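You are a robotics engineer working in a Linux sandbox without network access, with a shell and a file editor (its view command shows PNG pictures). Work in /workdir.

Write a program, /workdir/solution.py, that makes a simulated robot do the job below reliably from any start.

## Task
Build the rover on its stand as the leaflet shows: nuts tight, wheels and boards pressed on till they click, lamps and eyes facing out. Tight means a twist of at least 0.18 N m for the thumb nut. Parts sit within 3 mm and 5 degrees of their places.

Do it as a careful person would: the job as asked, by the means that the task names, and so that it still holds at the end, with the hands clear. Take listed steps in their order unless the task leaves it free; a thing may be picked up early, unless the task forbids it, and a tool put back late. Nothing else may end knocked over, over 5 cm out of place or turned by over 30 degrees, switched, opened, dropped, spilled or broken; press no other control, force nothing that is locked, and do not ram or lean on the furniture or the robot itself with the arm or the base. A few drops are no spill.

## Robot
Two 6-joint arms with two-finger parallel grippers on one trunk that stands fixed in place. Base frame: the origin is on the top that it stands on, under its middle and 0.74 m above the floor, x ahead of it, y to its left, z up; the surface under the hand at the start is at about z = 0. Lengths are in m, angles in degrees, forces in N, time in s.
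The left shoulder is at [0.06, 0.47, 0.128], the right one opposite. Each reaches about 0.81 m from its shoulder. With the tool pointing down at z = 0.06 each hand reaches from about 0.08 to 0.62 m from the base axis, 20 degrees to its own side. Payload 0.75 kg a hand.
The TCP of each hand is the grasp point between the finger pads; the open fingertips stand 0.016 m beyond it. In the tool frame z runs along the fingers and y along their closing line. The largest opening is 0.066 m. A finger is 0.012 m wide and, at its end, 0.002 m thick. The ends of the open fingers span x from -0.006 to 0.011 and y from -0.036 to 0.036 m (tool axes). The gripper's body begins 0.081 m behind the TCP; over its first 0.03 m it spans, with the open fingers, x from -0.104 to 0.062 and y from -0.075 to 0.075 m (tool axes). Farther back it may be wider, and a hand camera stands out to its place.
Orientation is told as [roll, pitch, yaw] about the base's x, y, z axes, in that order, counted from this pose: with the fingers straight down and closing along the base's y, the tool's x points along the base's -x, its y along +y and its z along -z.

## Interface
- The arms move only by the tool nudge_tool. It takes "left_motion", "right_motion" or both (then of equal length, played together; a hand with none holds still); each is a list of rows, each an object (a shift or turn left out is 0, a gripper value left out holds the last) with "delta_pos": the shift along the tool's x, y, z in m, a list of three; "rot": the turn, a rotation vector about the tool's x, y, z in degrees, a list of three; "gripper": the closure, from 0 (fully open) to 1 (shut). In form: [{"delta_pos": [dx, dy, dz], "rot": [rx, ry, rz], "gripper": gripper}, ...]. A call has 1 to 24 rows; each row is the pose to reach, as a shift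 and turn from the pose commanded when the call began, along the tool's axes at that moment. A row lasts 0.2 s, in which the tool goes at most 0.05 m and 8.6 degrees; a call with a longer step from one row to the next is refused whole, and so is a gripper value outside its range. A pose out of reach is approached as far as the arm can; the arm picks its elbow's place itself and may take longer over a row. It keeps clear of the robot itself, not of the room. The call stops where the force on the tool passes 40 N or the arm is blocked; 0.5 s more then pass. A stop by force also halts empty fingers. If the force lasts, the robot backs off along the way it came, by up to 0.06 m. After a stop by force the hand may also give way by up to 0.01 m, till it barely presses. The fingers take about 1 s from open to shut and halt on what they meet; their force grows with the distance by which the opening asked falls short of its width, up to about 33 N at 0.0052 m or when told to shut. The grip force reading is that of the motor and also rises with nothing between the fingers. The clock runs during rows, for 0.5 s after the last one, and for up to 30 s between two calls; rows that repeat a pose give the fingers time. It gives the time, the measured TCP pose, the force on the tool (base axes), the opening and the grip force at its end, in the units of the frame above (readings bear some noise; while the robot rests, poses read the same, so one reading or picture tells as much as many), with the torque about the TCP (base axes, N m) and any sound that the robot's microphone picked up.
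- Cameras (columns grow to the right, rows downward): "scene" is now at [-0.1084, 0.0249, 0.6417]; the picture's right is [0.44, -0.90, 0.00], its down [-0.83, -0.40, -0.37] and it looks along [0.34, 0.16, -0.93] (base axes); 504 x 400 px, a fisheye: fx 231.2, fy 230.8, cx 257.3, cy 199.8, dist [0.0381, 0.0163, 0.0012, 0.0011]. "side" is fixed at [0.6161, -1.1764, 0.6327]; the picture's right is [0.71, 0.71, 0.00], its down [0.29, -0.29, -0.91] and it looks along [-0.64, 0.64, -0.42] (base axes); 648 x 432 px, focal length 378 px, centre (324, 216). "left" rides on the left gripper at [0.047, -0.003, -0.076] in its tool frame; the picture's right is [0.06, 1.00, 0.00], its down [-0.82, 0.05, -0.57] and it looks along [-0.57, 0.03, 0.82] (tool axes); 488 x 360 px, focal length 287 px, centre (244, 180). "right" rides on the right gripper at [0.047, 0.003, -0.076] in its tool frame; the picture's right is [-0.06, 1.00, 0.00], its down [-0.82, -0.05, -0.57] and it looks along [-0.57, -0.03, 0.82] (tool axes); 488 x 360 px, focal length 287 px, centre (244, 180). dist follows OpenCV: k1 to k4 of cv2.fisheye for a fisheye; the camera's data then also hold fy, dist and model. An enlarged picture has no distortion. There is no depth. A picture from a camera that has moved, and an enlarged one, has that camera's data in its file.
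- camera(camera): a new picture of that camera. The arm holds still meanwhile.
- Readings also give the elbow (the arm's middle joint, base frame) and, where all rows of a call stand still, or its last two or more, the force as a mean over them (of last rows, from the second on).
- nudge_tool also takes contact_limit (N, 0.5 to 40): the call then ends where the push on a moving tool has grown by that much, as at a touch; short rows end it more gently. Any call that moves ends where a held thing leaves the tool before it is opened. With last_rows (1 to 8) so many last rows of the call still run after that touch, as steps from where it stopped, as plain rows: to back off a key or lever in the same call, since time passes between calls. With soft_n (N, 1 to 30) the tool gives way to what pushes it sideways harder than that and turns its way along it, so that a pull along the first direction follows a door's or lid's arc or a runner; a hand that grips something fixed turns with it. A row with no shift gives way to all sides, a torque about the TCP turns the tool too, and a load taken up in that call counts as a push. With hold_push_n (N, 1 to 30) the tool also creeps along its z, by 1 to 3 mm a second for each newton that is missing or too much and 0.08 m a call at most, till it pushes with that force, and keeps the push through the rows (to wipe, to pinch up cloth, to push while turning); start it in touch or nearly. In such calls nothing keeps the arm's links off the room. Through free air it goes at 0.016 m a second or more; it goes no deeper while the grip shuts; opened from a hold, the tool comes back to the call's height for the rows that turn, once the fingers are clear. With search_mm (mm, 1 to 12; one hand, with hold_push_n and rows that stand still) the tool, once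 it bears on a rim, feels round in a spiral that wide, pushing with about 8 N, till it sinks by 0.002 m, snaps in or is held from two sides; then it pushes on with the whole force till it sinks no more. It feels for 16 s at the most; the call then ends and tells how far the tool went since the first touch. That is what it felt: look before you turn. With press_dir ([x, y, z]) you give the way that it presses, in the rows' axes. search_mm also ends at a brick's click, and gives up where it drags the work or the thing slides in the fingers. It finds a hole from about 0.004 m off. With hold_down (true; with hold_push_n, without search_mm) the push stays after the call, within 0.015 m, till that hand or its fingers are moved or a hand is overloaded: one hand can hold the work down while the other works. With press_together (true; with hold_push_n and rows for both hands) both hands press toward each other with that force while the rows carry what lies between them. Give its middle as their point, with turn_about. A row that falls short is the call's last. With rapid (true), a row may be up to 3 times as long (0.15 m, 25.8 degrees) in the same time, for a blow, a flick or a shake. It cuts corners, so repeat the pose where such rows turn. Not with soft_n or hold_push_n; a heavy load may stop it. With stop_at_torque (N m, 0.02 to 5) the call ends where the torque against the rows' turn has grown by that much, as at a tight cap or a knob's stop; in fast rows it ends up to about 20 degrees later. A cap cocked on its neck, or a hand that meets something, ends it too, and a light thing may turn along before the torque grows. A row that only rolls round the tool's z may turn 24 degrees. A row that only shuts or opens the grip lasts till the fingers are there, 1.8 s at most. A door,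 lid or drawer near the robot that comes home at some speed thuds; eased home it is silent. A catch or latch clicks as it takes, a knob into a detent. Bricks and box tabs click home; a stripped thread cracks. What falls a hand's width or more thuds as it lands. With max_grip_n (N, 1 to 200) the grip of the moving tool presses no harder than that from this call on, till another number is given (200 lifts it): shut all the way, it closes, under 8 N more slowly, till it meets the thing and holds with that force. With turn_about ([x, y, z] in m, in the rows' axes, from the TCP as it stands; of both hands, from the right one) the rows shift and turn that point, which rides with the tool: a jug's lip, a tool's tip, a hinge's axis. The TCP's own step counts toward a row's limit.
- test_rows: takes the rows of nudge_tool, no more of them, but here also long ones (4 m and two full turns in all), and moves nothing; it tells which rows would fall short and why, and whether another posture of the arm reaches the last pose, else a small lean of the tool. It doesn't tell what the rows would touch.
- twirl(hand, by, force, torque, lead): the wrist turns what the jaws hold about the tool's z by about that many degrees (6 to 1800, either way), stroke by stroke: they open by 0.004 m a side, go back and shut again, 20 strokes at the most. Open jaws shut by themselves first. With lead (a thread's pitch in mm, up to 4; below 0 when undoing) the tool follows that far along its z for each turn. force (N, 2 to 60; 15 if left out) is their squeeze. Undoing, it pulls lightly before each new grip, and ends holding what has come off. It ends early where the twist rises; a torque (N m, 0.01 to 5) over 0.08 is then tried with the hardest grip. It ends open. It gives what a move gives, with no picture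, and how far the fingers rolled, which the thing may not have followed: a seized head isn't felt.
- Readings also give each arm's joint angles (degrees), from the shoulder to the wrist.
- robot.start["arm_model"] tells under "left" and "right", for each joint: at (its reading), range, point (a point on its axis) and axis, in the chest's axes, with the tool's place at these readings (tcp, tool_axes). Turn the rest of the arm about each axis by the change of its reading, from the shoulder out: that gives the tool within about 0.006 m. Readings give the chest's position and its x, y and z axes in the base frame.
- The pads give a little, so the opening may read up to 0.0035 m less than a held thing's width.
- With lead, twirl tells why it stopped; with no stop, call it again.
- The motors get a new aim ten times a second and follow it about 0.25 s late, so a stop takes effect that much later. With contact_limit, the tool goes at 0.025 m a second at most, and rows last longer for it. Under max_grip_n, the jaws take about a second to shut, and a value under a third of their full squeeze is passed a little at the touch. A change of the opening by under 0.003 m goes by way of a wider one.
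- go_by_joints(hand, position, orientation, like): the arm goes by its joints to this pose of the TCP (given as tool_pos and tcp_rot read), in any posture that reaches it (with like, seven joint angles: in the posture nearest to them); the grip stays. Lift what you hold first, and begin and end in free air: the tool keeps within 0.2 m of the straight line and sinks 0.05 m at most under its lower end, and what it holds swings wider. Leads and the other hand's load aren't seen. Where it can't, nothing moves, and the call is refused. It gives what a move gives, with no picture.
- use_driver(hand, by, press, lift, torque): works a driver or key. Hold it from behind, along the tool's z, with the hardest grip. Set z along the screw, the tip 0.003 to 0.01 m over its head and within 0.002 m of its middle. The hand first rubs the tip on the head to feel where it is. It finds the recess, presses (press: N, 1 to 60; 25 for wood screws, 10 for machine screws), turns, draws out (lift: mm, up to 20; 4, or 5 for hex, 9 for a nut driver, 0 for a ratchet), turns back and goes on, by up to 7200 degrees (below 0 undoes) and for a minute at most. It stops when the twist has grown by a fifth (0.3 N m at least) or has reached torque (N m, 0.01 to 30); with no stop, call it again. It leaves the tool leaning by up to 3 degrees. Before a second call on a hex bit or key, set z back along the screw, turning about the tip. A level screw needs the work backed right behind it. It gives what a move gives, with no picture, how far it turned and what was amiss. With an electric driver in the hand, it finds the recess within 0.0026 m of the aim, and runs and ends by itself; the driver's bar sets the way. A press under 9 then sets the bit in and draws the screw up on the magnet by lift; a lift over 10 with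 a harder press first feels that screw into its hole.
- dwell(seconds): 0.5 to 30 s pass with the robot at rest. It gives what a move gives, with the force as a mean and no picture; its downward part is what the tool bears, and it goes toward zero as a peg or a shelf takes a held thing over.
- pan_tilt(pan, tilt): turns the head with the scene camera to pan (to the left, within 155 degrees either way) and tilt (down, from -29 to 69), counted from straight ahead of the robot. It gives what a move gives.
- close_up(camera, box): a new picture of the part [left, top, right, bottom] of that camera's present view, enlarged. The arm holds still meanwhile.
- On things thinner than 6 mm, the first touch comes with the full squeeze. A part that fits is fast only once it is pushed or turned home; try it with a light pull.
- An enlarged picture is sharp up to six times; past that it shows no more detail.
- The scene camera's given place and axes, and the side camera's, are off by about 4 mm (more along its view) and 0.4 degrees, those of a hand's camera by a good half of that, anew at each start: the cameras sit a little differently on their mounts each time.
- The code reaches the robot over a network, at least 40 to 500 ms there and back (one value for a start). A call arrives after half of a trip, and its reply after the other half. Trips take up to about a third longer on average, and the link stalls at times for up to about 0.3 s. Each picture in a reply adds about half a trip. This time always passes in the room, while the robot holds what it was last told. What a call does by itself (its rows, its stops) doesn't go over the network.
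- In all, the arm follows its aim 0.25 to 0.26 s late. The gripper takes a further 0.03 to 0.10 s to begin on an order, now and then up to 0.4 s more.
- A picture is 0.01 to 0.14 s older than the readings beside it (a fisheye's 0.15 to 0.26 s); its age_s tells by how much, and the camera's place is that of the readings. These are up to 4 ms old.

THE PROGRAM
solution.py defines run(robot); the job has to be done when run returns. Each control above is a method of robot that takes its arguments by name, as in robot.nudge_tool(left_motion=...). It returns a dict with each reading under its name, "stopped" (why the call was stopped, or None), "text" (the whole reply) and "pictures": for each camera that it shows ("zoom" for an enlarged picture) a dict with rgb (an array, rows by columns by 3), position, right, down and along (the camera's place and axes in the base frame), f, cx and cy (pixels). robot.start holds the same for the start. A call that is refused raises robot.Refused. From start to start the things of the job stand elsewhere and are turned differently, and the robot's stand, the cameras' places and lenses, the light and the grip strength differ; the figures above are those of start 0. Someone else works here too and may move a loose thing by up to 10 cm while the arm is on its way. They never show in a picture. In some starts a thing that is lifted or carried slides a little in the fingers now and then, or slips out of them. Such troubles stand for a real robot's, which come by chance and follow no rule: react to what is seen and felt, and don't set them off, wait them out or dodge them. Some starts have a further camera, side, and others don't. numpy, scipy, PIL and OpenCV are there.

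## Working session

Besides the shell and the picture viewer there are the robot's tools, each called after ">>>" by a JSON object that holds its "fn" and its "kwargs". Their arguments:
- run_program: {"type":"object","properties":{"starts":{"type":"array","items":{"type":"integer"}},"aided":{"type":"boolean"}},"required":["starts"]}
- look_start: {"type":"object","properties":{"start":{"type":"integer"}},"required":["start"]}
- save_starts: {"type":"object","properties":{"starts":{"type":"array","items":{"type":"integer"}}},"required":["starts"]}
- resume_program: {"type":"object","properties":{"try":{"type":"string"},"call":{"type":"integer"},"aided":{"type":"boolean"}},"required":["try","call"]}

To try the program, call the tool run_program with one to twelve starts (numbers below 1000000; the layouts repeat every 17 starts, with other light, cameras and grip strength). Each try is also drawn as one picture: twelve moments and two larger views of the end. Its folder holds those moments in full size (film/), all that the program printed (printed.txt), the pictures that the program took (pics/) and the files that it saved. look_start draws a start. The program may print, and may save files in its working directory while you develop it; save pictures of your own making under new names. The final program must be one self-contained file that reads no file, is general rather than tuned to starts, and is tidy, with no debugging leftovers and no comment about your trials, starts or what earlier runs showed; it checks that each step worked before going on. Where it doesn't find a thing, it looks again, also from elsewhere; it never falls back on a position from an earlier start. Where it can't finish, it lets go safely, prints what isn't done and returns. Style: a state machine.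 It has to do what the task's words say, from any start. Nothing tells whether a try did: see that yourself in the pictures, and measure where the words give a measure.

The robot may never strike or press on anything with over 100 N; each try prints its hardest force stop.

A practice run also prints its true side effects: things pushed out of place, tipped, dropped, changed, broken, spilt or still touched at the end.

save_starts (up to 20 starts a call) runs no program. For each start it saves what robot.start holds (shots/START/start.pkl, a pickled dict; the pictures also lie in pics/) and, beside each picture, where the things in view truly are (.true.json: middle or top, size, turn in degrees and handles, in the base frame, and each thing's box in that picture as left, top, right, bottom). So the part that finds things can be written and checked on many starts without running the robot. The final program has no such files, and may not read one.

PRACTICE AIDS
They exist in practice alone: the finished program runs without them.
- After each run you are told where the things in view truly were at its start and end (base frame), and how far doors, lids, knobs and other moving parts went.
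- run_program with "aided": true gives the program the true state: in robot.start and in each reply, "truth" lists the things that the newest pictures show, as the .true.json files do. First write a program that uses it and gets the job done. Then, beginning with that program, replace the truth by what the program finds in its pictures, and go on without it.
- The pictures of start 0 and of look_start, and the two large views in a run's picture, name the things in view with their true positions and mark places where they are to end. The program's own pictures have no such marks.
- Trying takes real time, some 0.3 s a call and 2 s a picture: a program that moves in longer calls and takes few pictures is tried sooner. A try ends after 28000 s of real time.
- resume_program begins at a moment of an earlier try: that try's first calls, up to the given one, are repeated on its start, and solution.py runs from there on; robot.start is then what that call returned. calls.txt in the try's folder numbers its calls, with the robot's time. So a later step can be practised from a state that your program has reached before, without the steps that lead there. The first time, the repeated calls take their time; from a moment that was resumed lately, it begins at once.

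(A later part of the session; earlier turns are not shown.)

```bash
cd /workdir; ls; ls src dev tools runs | head -100; diff -r src old/src_034 | head -300
```

```text
dev
log.txt
old
pics
runs
shots
solution.py
src
start0
tmp
tools
dev:
__pycache__
an1.py
an10.py
an11.py
an12.py
an2.py
an3.py
an4.py
an5.py
an6.py
an7.py
an8.py
an9.py
ba.py
ba2.py
ba3.py
base.py
cramp.py
dry.py
fing.py
harness.py
kin.py
lib.py
margin.py
mock.py
models.py
ortho.py
ov.py
params.json
plot.py
rawlib.py
refind.py
reg.py
replay.py
stiff.py

runs:
002_start0
003_start0
004_start10
004_start5
005_start1
005_start2
006_start1
006_start2
007_start5
008_start0
008_start1
008_start10
008_start11
008_start2
008_start3
008_start4
008_start5
008_start6
008_start7
008_start8
008_start9
009_start0
009_start1
009_start2
010_start1
010_start2
010_start6
011_start0
011_start1
011_start2
011_start5
012_start0
012_start1
012_start2
012_start5
013_start0
014_start1
015_start1
016_start1
017_start3
017_start4
017_start5
017_start6
017_start7
017_start8
018_start12
018_start13
018_start14
018_start15
018_start6
018_start7
018_start8
019_start6
020_start6
021_start1
021_start10
021_start16
021_start2
021_start3
021_start4
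021_start5
021_start9
diff -r src/c_kit.py old/src_034/c_kit.py
10d9
< STAND_BLOCK = 48.0  # the width of the block that bears the chassis
41,42c40
<     return Shape(Solid(span(72), span(52), (0, 7.6), STEEL, 0.6),
<                  Solid(span(52), span(STAND_BLOCK / 2), (7.6, 31), STEEL, 0.9),
---
>     return Shape(Solid(span(72), span(52), (0, 7.6), STEEL, 0.6), Solid(span(52), span(24), (7.6, 31), STEEL, 0.9),
diff -r src/f_bench.py old/src_034/f_bench.py
112d111
<         self.mast = Body('foot of the mast', shape=Shape(rod(0, 0, 46, (0, 60), GREY), spacing=6))
122c121
<         self.first_views, self.first_parts, self.missing = [], [], set()
---
>         self.first_views, self.first_parts = [], []
183,188d181
<     def chart(self, views):
<         """A map of the whole bench without the robot's mast."""
<         chart = Chart(views, *self.AREA, 8, 4)
<         chart.blank([self.mast])
<         return chart
< 
190,192c183
<         """Shift a site within `reach`, and turn it by up to `most`, to where it looks most like the map.
<         The stand shines, so that the table is darker beside it."""
<         ground = np.multiply(WOOD, 0.8 if site is self.stand else 1)
---
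>         """Shift a site within `reach`, and turn it by up to `most`, to where it looks most like the map."""
197c188
<                 score, move = chart.match(self.group(site), ground, reach)
---
>                 score, move = chart.match(self.group(site), WOOD, reach)
204c195
<         chart = self.chart(views)
---
>         chart = Chart(views, *self.AREA, 8, 4)
218c209
<         chart, before = self.chart(self.overview()[0]), site.pose
---
>         chart, before = Chart(self.overview()[0], *self.AREA, 8, 4), site.pose
225,226c216,217
<         self.missing = self.missing - {site} if fit.match()[0] > 0.45 else self.missing | {site}
<         if site in self.missing or norm(untwist(inv(before) @ site.pose)) < 4:
---
>         moved = fit.match()[0] > 0.45 and norm(untwist(inv(before) @ site.pose)) > 4
>         if not moved:
392,404c383
<                    for thing in (self.mast, *self.things) if not thing.rides_on(part))
< 
<     def roomier(self):
<         """If the bare stand leaves a hand too little room between the mast and the rover's sides or front,
<         the best free pose for it that is only 40 mm away and turned by 20 degrees at most."""
<         def berth(pose):
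<             return np.linalg.norm(carry(pose, [(-12, 65, 0), (-12, -65, 0), (-45, 0, 0)]), axis=1).min()
< 
<         if self.group(self.stand) != [self.stand] or berth(self.stand.pose) > 85:
<             return None
<         poses = [shift(*40 * turn(z=way)[:2, 0]) @ self.stand.pose @ turn(z=angle)
<                  for way, angle in product(range(-90, 91, 10), (0, -10, 10, -20, 20))]
<         return max((pose for pose in poses if self.clearance(self.stand, pose) > 4), key=berth, default=None)
---
>                    for thing in self.things if not thing.rides_on(part))
diff -r src/i_job.py old/src_034/i_job.py
28c28
<         self.lost, self.searches, self.slid = False, 0, False
---
>         self.lost, self.searches = False, 0
89,92c89,91
<             for height in max(125, self.bench.top(site) + 50), self.bench.top(site) + 20:
<                 poses = [site.pose @ shift(x, 0, height) for x in (-25, 0, 25)]
<                 self.go(self.first_free(poses, poses[-1]))
<                 self.look()
---
>             self.go(site.pose @ shift(-25, 0, max(125, self.bench.top(site) + 50)))
>             self.look()
>             self.go(site.pose @ shift(-25, 0, self.bench.top(site) + 20))
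95,105d93
<             self.look()
<         arm.known.add(site)
<         cramped = site is self.bench.stand and not self.slid and self.bench.roomier() is not None
<         return 'make_room' if cramped else 'choose'
< 
<     def make_room(self):
<         """Take the stand by its block and slide it a little away from the mast. This is done only once."""
<         arm, stand, goal = self.arm, self.bench.stand, self.bench.roomier()
<         holds = [stand.pose @ shift(x, 0, 18) @ turn(y=tilt) for tilt, x in product((0, 20), (10, 30))]
<         hold = self.first_free(holds, holds[-1])
<         self.go(shift(z=30) @ hold, Arm.OPEN)
107,119c95
<         arm.move(hold, 4)
<         arm.settle(hold, 1.2, 1.5, tries=3)
<         arm.grip(0, max_grip_n=200)
<         if abs(arm.opening - STAND_BLOCK) > 4:
<             raise SiteLost('the stand is not between the fingers')
<         self.slid, held = True, inv(arm.hand.pose) @ stand.pose
<         arm.move(goal @ inv(held), 2, free=False)
<         arm.relax()
<         stand.pose = twist(untwist(arm.hand.pose @ held) * FLAT)
<         arm.grip(Arm.OPEN)
<         self.back_off()
<         self.park()
<         self.bench.refind(stand)
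---
>         arm.known.add(site)
```

```bash
cd /workdir; cat src/i_job.py
```

```text
# ---------------------------------------------------------------- the job

class SiteLost(Trouble):
    """The hand's camera does not show the tray or the stand where it was."""


class PartLost(Trouble):
    """The part is not where it was."""


class Job:
    """The state machine. Each state does one thing, checks it, and names the next state."""

    MOST_SETBACKS = 9  # for one step
    NUT_OPENING = 34.0
    NUT_RISE = 6.2  # how high a nut rests on the start of its thread, whose pitch is 1 mm
    NUT_TORQUE = 0.29  # N m

    def __init__(self, robot):
        self.link = Link(robot)
        self.arms = [Arm(self.link, 'left'), Arm(self.link, 'right')]
        self.bench = Bench(self.link, self.arms)
        self.todo, self.reviewed = list(LEAFLET), False
        self.arm, self.plan, self.origin, self.held = self.arms[1], None, None, None
        self.trouble, self.setbacks, self.failed = None, 0, []
        self.lost, self.searches, self.slid = False, 0, False
        self.clicked, self.went_home, self.open_latches, self.turned = False, False, 0, 0.0
        self.state = 'survey'

    def run(self):
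        while self.state:
            try:
                self.state = getattr(self, self.state)()
            except (Trouble, np.linalg.LinAlgError, cv2.error) as trouble:
                print(f'Setback ({self.state}, {self.todo[0].part if self.todo else "rover"}): {trouble}')
                self.trouble, self.setbacks = trouble, self.setbacks + 1
                self.lost = self.lost or isinstance(trouble, PartLost)
                if self.setbacks > self.MOST_SETBACKS + 6:
                    self.state = 'report'
                elif self.state != 'survey':
                    self.state = 'retreat'

    # States: finding the way

    def survey(self):
        """Clear the head's view, and find the trays and the stand."""
        self.link.call('pan_tilt', pan=(0, 15, -15)[self.setbacks % 3], tilt=68)
        for arm in self.arms:
            arm.reset_aim()
            arm.travel(shift(x=-15 * (self.setbacks % 3)) @ arm.home, 150, Arm.OPEN)
            if not self.bench.locate_camera(arm):
                raise Trouble('the fingers are not seen')
        if not self.bench.survey():
            raise Trouble('the kit is not found')
        self.setbacks = 0
        return 'choose'

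    def choose(self):
        """Pick the arm and the grip for the next part."""
        self.plan = None
        if self.setbacks > self.MOST_SETBACKS or (self.reviewed and not self.todo):
            return 'finish'
        if not self.todo:
            return 'review'
        if self.lost:
            return 'search'
        bench, step, plan = self.bench, self.todo[0], None
        if self.arm is self.nearest_arm():
            plan = Planner(bench, step, [self.arm], self.failed).direct()
        if not plan:
            self.park()
            plan = Planner(bench, step, self.arms, self.failed).plan()
        if not plan:
            self.failed = []
            raise PartLost('no grip reaches it')
        self.arm = plan.arm
        if self.unknown_sites():
            return 'acquaint'
        self.plan, self.part.local = plan, self.part.local @ plan.like
        return 'approach'

    def acquaint(self):
        """Let an arm learn where its hand truly is over a tray or the stand."""
        arm, site = self.arm, self.unknown_sites()[0]
        arm.work_at(site)
        if site is self.bench.stand:
            for height in max(125, self.bench.top(site) + 50), self.bench.top(site) + 20:
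                poses = [site.pose @ shift(x, 0, height) for x in (-25, 0, 25)]
                self.go(self.first_free(poses, poses[-1]))
                self.look()
        else:
            self.go(shift(150, np.sign(site.pose[1, 3]) * 235, 140))
            self.look()
        arm.known.add(site)
        cramped = site is self.bench.stand and not self.slid and self.bench.roomier() is not None
        return 'make_room' if cramped else 'choose'

    def make_room(self):
        """Take the stand by its block and slide it a little away from the mast. This is done only once."""
        arm, stand, goal = self.arm, self.bench.stand, self.bench.roomier()
        holds = [stand.pose @ shift(x, 0, 18) @ turn(y=tilt) for tilt, x in product((0, 20), (10, 30))]
        hold = self.first_free(holds, holds[-1])
        self.go(shift(z=30) @ hold, Arm.OPEN)
        self.look()
        arm.move(hold, 4)
        arm.settle(hold, 1.2, 1.5, tries=3)
        arm.grip(0, max_grip_n=200)
        if abs(arm.opening - STAND_BLOCK) > 4:
            raise SiteLost('the stand is not between the fingers')
        self.slid, held = True, inv(arm.hand.pose) @ stand.pose
        arm.move(goal @ inv(held), 2, free=False)
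        arm.relax()
        stand.pose = twist(untwist(arm.hand.pose @ held) * FLAT)
        arm.grip(Arm.OPEN)
        self.back_off()
        self.park()
        self.bench.refind(stand)
        return 'choose'

    # States: moving a part

    def approach(self):
        """Bring the open hand over the part, and see that it is there."""
        part = self.part
        self.arm.work_at(self.bench.site_of(part))
        self.go(part.pose @ self.plan.hold @ shift(z=42), Arm.OPEN)
        if self.bench.locate_part(self.look(part), part, UNMOVED if self.is_engaged() else RESTING) < 0.4:
            raise PartLost('it is not where it was')
        return 'take'

    def take(self):
        """Close the fingers on the part, see how it sits in them, and lift it."""
        arm, part, plan = self.arm, self.part, self.plan
        rise = shift(z=min(carry(inv(plan.hold), part.shape.box())[:, 2].max(), 20) + 5)
        arm.move(part.pose @ plan.hold @ rise, opening=self.widest_opening())
        self.bench.locate_part(self.look(), part, UNMOVED)
        goal = part.pose @ plan.hold
        arm.settle(goal @ rise, 1.2, 4)
        arm.move(goal, 4)
        for _ in range(2):
            arm.settle(goal, 1.2, 1.0, tries=3)
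            if (inv(goal) @ arm.hand.pose)[2, 3] > 3.5:
                raise PartLost('the fingers meet something')
        arm.grip(0, max_grip_n=200)
        if not self.grips():
            raise PartLost(f'the fingers closed to {arm.opening:.1f} mm')
        self.origin, engaged = part.pose, self.is_engaged()
        views = self.look(part)
        slip = untwist(inv(arm.hand.pose) @ part.pose @ plan.hold)
        part.pose = arm.hand.pose @ twist(slip * [1, 0, 1, 0, 1, 0]) @ inv(plan.hold)
        arm.pads.local = shift(z=3)
        part.attach(arm.pads)
        self.bench.locate_part(views, part, GRIPPED)
        self.held = arm.pads.local
        if engaged:
            return plan.step.finish
        self.turned = 0.0
        arm.move(shift(z=16) @ arm.hand.pose, 3)
        return 'bring'

    def bring(self):
        """Carry the part to where both it and its seat are in sight, with a look before going down."""
        self.arm.work_at(self.bench.site_of(self.base))
        aside = shift(-25, 30) if self.part.shape.size > LARGE else shift()
        goal = shift(z=30 if self.is_sideways() else 18) @ self.hand_at(self.plan.step.entry + 5) @ aside
        above = self.bench.top(self.arm.site) + self.bench.hang(self.arm, goal) - goal[2, 3]
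        if above > 0:
            self.go(shift(z=above + 10) @ goal)
            self.look()
        self.go(goal)
        self.check_hold()
        return 'insert'

    def insert(self):
        """Feel the part into its lead-in. A part that is only set down may rest on whatever is there."""
        entry = self.plan.step.entry
        for attempt in range(5 if self.is_final() else 1):
            self.arm.move(self.hand_at(entry + 5), 6)
            self.check_hold()
            self.arm.settle(self.hand_at(entry + 2), 0.7, 2, self.way())
            for radius in 0, 1.8 + 0.5 * attempt:
                self.push(max(entry - 5.5, -0.4), radius)
                if self.clicked or self.short() < entry - 2.5:
                    return self.plan.step.finish
        if self.is_final():
            raise Trouble('it does not go in')
        return 'release'

    def lower(self):
        """Set the part all the way down, bit by bit; where it sticks, lift it a little and line it up again."""
        for radius in 0, 0.8, 1.5:
            if self.short() < 1.2:
                break
            if radius:
                self.arm.settle(self.hand_at(min(self.short() + 3, self.plan.step.entry - 1.5)), 0.5, 1, self.way(), 3)
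            for short in np.linspace(self.short(), -2, 2 + int(self.short() / 14))[1:]:
                self.push(short, radius)
                if self.short() > short + 5:
                    break
        if self.short() > 12:
            raise Trouble('it sticks')
        return 'release'

    def press(self):
        """Press the part on, ever harder, till it clicks; with no click, try it with a light pull."""
        for beyond, radius in product(self.plan.step.presses, (0, 1.2)):
            if not self.clicked:
                self.push(-beyond, radius)
        if not self.clicked:
            self.push(5)
            if self.short() > 2.5 and 'pop' not in self.link.sounds:
                raise Trouble('it does not click')
            self.push(-1)
        return 'release'

    def squeeze(self):
        """Press a part again that may have popped off its latch."""
        for beyond, radius in (self.plan.step.presses[0], 0), (1.5 * self.plan.step.presses[0], 1.2):
            if 'snap' not in self.link.sounds:
                self.push(-beyond, radius)
        return 'release'

    def release(self):
        """Open the fingers and draw them clear."""
        rest = dot((self.seat() @ self.plan.hold - self.arm.hand.pose)[:3, 3], self.way())
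        self.went_home = self.plan.step.finish != 'lower' or max(rest, self.short()) < 2
        self.let_go(self.plan.width + Planner.LEAVING_GAP)
        self.back_off()
        return 'inspect'

    def inspect(self):
        """See that the part stayed in its place."""
        part, step = self.part, self.todo[0]
        part.pose = self.seat()
        views = self.study(self.seat() @ self.plan.hold @ shift(z=42))
        if self.bench.locate_part(views, part, SEATED if self.went_home else PERCHED) < 0.33:
            raise PartLost('it is not in its place')
        if self.bench.label(part, views) < 0:
            raise PartLost('it lies the wrong way up')
        if not self.is_final():
            self.setbacks += 1
            return 'choose'
        if not self.bench.is_home(step):
            raise Trouble('it sits askew')
        if step.finish != 'lower':
            part.pose = self.seat()
        self.tick_off()
        return 'choose'

    # States: a nut

    def screw(self):
        """Run the nut most of the way down with wide, light strokes."""
        arm = self.arm
        if not self.turned:
            self.push(self.NUT_RISE - 3)
        self.let_go(self.NUT_OPENING)
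        middle = float(np.clip(arm.wrist(arm.joints), -80, 80))
        self.straddle(middle, TCP_TO_HAND[0, 3], 10)
        first, last = arm.farthest_roll(90), arm.farthest_roll(-90)
        while self.turned + first - last < 360 * (self.NUT_RISE - 0.6):
            arm.roll(first, self.NUT_OPENING)
            arm.roll(last, 0, max_grip_n=10)
            self.count_turn(first - last)
            if arm.twist() > 0.1:
                break
            self.straddle(middle, TCP_TO_HAND[0, 3], 10)
        return 'tighten'

    def tighten(self):
        """Turn the nut from flat to flat with a hard grip till the wrist feels enough torque."""
        arm = self.arm
        middle = float(np.clip(arm.wrist(arm.posture(self.seat() @ self.plan.hold)), -148, 148))
        for _ in range(20):
            self.straddle(middle, 0.8, 5.5)
            arm.roll(middle + 22.5, self.NUT_OPENING)
            arm.grip(0, max_grip_n=200)
            for wrist in middle + np.arange(17.5, -23, -5):
                arm.roll(wrist, 0)
                self.count_turn(5)
                if arm.twist() > self.NUT_TORQUE:
                    print(f'The {self.part.name} is tight at {arm.twist():.2f} N m.')
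                    return 'release'
            arm.relax()
        raise PartLost('it does not get tight')

    # States: setbacks and the end

    def retreat(self):
        """Get clear after a trouble. If the site may have moved, look at it from the head."""
        arm, trouble = self.arm, self.trouble
        arm.reset_aim()
        if self.plan:
            self.failed.append(self.plan)
        if self.is_carrying() and not self.grips():
            self.part.attach(self.bench.site_near(self.part.middle))
            self.part.pose = shift(z=TRAY_FLOOR - self.part.corners[:, 2].min()) @ self.part.pose
            self.lost = True
        elif self.is_carrying() and self.bench.is_entered(self.todo[0]):
            self.let_go(self.plan.width + Planner.LEAVING_GAP)
        if not self.is_carrying():
            self.plan = None
            arm.grip(min(Arm.OPEN, arm.opening + 6))
            self.back_off()
        elif norm((self.seat() - self.part.pose)[:3, 3]) < self.plan.step.entry + 2:
            arm.move(self.hand_at(self.plan.step.entry + 5), 3)
        if isinstance(trouble, (SiteLost, Stopped)) and arm.site:
            self.park()
            self.bench.refind(arm.site)
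        if not self.is_carrying():
            return 'choose'
        self.lost = False
        if self.is_final() and (not isinstance(trouble, SiteLost) or self.setbacks > 2):
            self.plan = replace(self.plan, step=Planner(self.bench, self.todo[0]).setting_down(self.origin))
        return 'bring' if self.setbacks <= self.MOST_SETBACKS + 2 else 'finish'

    def search(self):
        """Look for a lost part from the head, nearby at first and then all over the bench.
        A hand then looks at the likeliest places, and where the part was last."""
        bench, part, last = self.bench, self.part, self.part.pose
        self.park()
        self.searches += 1
        if self.searches % 2:
            centre, radius, views = np.r_[part.middle[:2], 10], 130, bench.overview([part.middle])[0]
        else:
            centre, radius, views = np.r_[160, 0, 10], 480, bench.overview()[0]
        places = [pose for _, pose in bench.candidates(part, views, centre, radius, 2, last)[:3]]
        tried = [(0.45, last)]
        try:
            for place in *places, last:
                if tried[-1][0] < 0.62:
                    tried.append((self.look_near(place, last), part.pose))
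        finally:
            share, part.pose = max(tried, key=itemgetter(0))
            part.attach(bench.site_near(part.middle))
        if share <= 0.45:
            raise PartLost('it is not found')
        self.lost, self.searches = False, 0
        return 'choose'

    def review(self):
        """Look the deck over from two sides. A part that is not seen in its place is done again."""
        bench = self.bench
        self.arm.work_at(bench.stand)
        self.reviewed = True
        views = self.study(self.vantage(bench.named['green board']))
        fit = Fit(views, bench.parts, bench.scene, {bench.stand: FLAT * 0.1}, (4,))
        for step in LEAFLET:
            share, seen = fit.match([bench.named[step.part]])
            if bench.named[step.base].rides_on(bench.named['deck']) and seen > 40 and share < 0.25:
                self.todo.append(step)
        return 'choose'

    def finish(self):
        """Set down what the hand still holds, and park it."""
        if self.is_carrying():
            with suppress(Stopped):
                self.arm.move(shift(z=-self.part.corners[:, 2].min()) @ self.arm.hand.pose, 4, contact_limit=8)
            self.let_go(self.plan.width + Planner.LEAVING_GAP)
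            self.back_off()
        self.park()
        return 'report'

    def report(self):
        if self.todo:
            print('Not done:', ', '.join(step.part for step in self.todo))
        else:
            print('The rover is built.')

    # What the states ask

    @property
    def part(self):
        return self.bench.named[self.todo[0].part]

    @property
    def base(self):
        return self.bench.named[self.plan.step.base]

    def seat(self):
        return self.bench.seat(self.plan.step)

    def way(self):
        return self.bench.way(self.plan.step)

    def short(self):
        return self.bench.short(self.plan.step)

    def hand_at(self, short):
        """Where the hand is when the part in it is this far from home."""
        return shift(*-short * self.way()) @ self.seat() @ inv(self.part.pose) @ self.arm.hand.pose

    def is_final(self):
        return self.plan.step is self.todo[0]

    def is_engaged(self):
        """Whether the part is on its latch or thread, from which it must not be pulled."""
        return self.todo[0].finish != 'lower' and self.bench.is_entered(self.todo[0])

    def is_sideways(self):
        return self.way()[2] > -0.5

    def is_carrying(self):
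        return bool(self.todo) and self.part.rides_on(self.arm.hand)

    def grips(self):
        """Whether the fingers stand as far apart as the part is wide, less what the pads give."""
        return abs(self.arm.opening + 1.2 - self.plan.width) < 3

    def unlatched(self):
        """How many latches are open, going by the clicks and pops."""
        sounds = self.link.sounds
        return self.open_latches + (self.todo[0].finish == 'press') + sounds.count('pop') - sounds.count('snap')

    def nearest_arm(self):
        return min(self.arms, key=lambda arm: arm.distance(self.part.pose))

    def unknown_sites(self):
        return [site for site in (self.bench.site_of(self.part), self.bench.stand) if site not in self.arm.known]

    def widest_opening(self):
        """How far the fingers may open round the part."""
        hand = self.part.pose @ self.plan.hold
        openings = np.minimum(Arm.OPEN, self.plan.width + np.linspace(Planner.TAKING_GAP, Planner.LEAVING_GAP, 4))
        return next((opening for opening in openings if self.bench.room(self.arm, hand, opening, self.part) > 2),
                    openings[-1])

    def vantage(self, part):
        """A pose from which the hand sees a part from above."""
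        above = shift(*part.middle[:2], max(part.corners[:, 2].max() + 40, self.bench.top(self.arm.site) + 15))
        return self.first_free([above @ turn(z=angle) @ shift(x=-back * part.shape.size)
                                for angle, back in product((0, 45, -45, 90, -90, 135, -135), (0.25, 0.1))], above)

    def first_free(self, poses, otherwise):
        """The first of the poses to which the open hand can go."""
        arm = self.arm
        return next((pose for pose in map(arm.leaned, poses) if arm.reaches(pose)
                     and self.bench.room(arm, pose, Arm.OPEN) > 4 and arm.clears_body(pose)), otherwise)

    # What the states do

    def park(self):
        if not self.arm.is_parked():
            self.go(self.arm.home)
            self.arm.reset_aim()

    def go(self, goal, opening=None):
        arm = self.arm
        if norm((goal - arm.hand.pose)[:2, 3]) < 6 and norm(untwist(inv(goal) @ arm.hand.pose)[3:]) < 5:
            arm.move(arm.leaned(goal), opening=opening)
        else:
            arm.travel(goal, self.bench.travel_height(arm, goal), opening)

    def look(self, part=None, touching=False):
        """Take pictures from the hand, and correct from them where it is. While the hand is
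        touching, the rover may rock, and a push from the side may slide the stand.
        After setbacks, a poor view has to do."""
        bench = self.bench
        views = bench.views(self.arm, part)
        if touching and (self.is_sideways() or self.plan.step.finish == 'screw'):
            bench.locate(views, bench.group(bench.stand), bench.stand, FLAT * 1.5, slide=10)
        enough = 0.25 if touching or self.setbacks > 1 else 0.5
        if bench.locate_hand(self.arm, views, self.part if self.todo else None) < enough:
            raise SiteLost('the hand does not see what it should')
        return views

    def study(self, pose):
        """Look from a pose and from beside it, which tells heights too."""
        raised = shift(z=max(0, self.bench.top(self.arm.site) + 10 - pose[2, 3])) @ pose
        sides = sorted((raised @ shift(y=y) for y in (45, -45)), key=lambda side: -min(self.arm.span(side), 170))
        views = []
        for place in pose, self.first_free(sides, shift(z=20) @ raised):
            self.go(place, Arm.OPEN)
            views += [view.fixed() for view in self.look(self.part if self.todo else None)]
        return views

    def look_near(self, place, last):
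        """Look how the lost part, last seen at `last`, may lie near a place.
        Gives the share of its edges that are met."""
        bench, part = self.bench, self.part
        part.pose = place
        if self.arm is not self.nearest_arm():
            self.park()
            self.arm = self.nearest_arm()
        self.arm.work_at(bench.site_near(part.middle))
        part.attach(self.arm.site)
        views = self.study(self.vantage(part))
        part.pose = bench.candidates(part, views, part.middle, 25, part.shape.size / 50, last)[0][1]
        return bench.locate_part(views, part, LEANING)

    def check_hold(self, touching=False):
        """Measure how the part sits in the fingers."""
        part, pads = self.part, self.arm.pads
        if not self.grips():
            raise PartLost('it has left the fingers')
        pads.local = self.held
        share = self.bench.locate_part(self.look(part, touching), part, CARRIED if self.is_final() else CARRIED[:1])
        if np.abs(untwist(inv(self.held) @ pads.local)).max() > 1.4:
            self.held = pads.local
        if share < 0.25 and self.is_final():
            raise Trouble('it is not seen in the fingers')

    def push(self, short, radius=0.0):
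        """Aim the part this far short of home and see where it got to. With a radius, it first
        circles under a light load."""
        arm, heard = self.arm, len(self.link.sounds)
        if radius:
            arm.wiggle(self.hand_at(max(short, self.short() - 3)), self.way(), radius)
        arm.move(self.hand_at(short), np.clip(abs(self.short() - short) / 8, 1.5, 4), free=False)
        arm.relax()
        self.check_hold(touching=True)
        self.clicked = 'snap' in self.link.sounds[heard:] and self.short() < 3.5

    def let_go(self, opening):
        self.arm.relax()
        self.part.attach(self.base)
        self.arm.grip(min(Arm.OPEN, opening))

    def back_off(self):
        try:
            self.arm.move(self.arm.leaned(self.arm.hand.pose @ shift(z=25)), 4)
        except Stopped:
            self.arm.reset_aim()

    def straddle(self, wrist, ahead, height):
        """Set the open fingertips round the nut, at a height over the deck, its axis `ahead` of their middle."""
        arm = self.arm
        arm.roll(wrist, self.NUT_OPENING)
        self.look(touching=True)
        goal = shift(*self.seat()[:3, 3]) @ turn(z=heading(arm.hand.pose)) @ shift(-ahead, 0, height)
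        if norm((goal - arm.hand.pose)[:3, 3]) > 1.2:
            arm.settle(goal, 0.8, 0.7, tries=8)
            arm.relax()

    def count_turn(self, angle):
        if not self.grips():
            raise PartLost('it is not on its post')
        self.turned += angle
        self.part.pose = self.seat() @ shift(z=max(0, self.NUT_RISE - self.turned / 360))

    def tick_off(self):
        """Close a step. While a latch has popped, the wheels or the boards are pressed again, up and down the stack."""
        sounds, unlatched, step = self.link.sounds, self.unlatched(), self.todo.pop(0)
        if sounds:
            print(f'Heard at the {step.part}: {", ".join(sounds)}.')
        self.setbacks, self.failed = 0, []
        self.open_latches = max(0, unlatched) if 'pop' in sounds or step.finish == 'squeeze' else 0
        sounds.clear()
        if not self.open_latches:
            self.todo = [other for other in self.todo if other.finish != 'squeeze']
        elif step.finish != 'squeeze':
            pressed = [other for other in LEAFLET if other.finish == 'press' and other not in self.todo]
            pressed = [other for other in pressed if other.way[2] == pressed[-1].way[2]]
            self.todo[:0] = [replace(other, finish='squeeze') for other in pressed + pressed[-2::-1]]
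        elif not self.todo or self.todo[0].finish != 'squeeze':
            print('A latch popped and was not heard to close again.')
            self.open_latches = 0


def run(robot):
    Job(robot).run()
```

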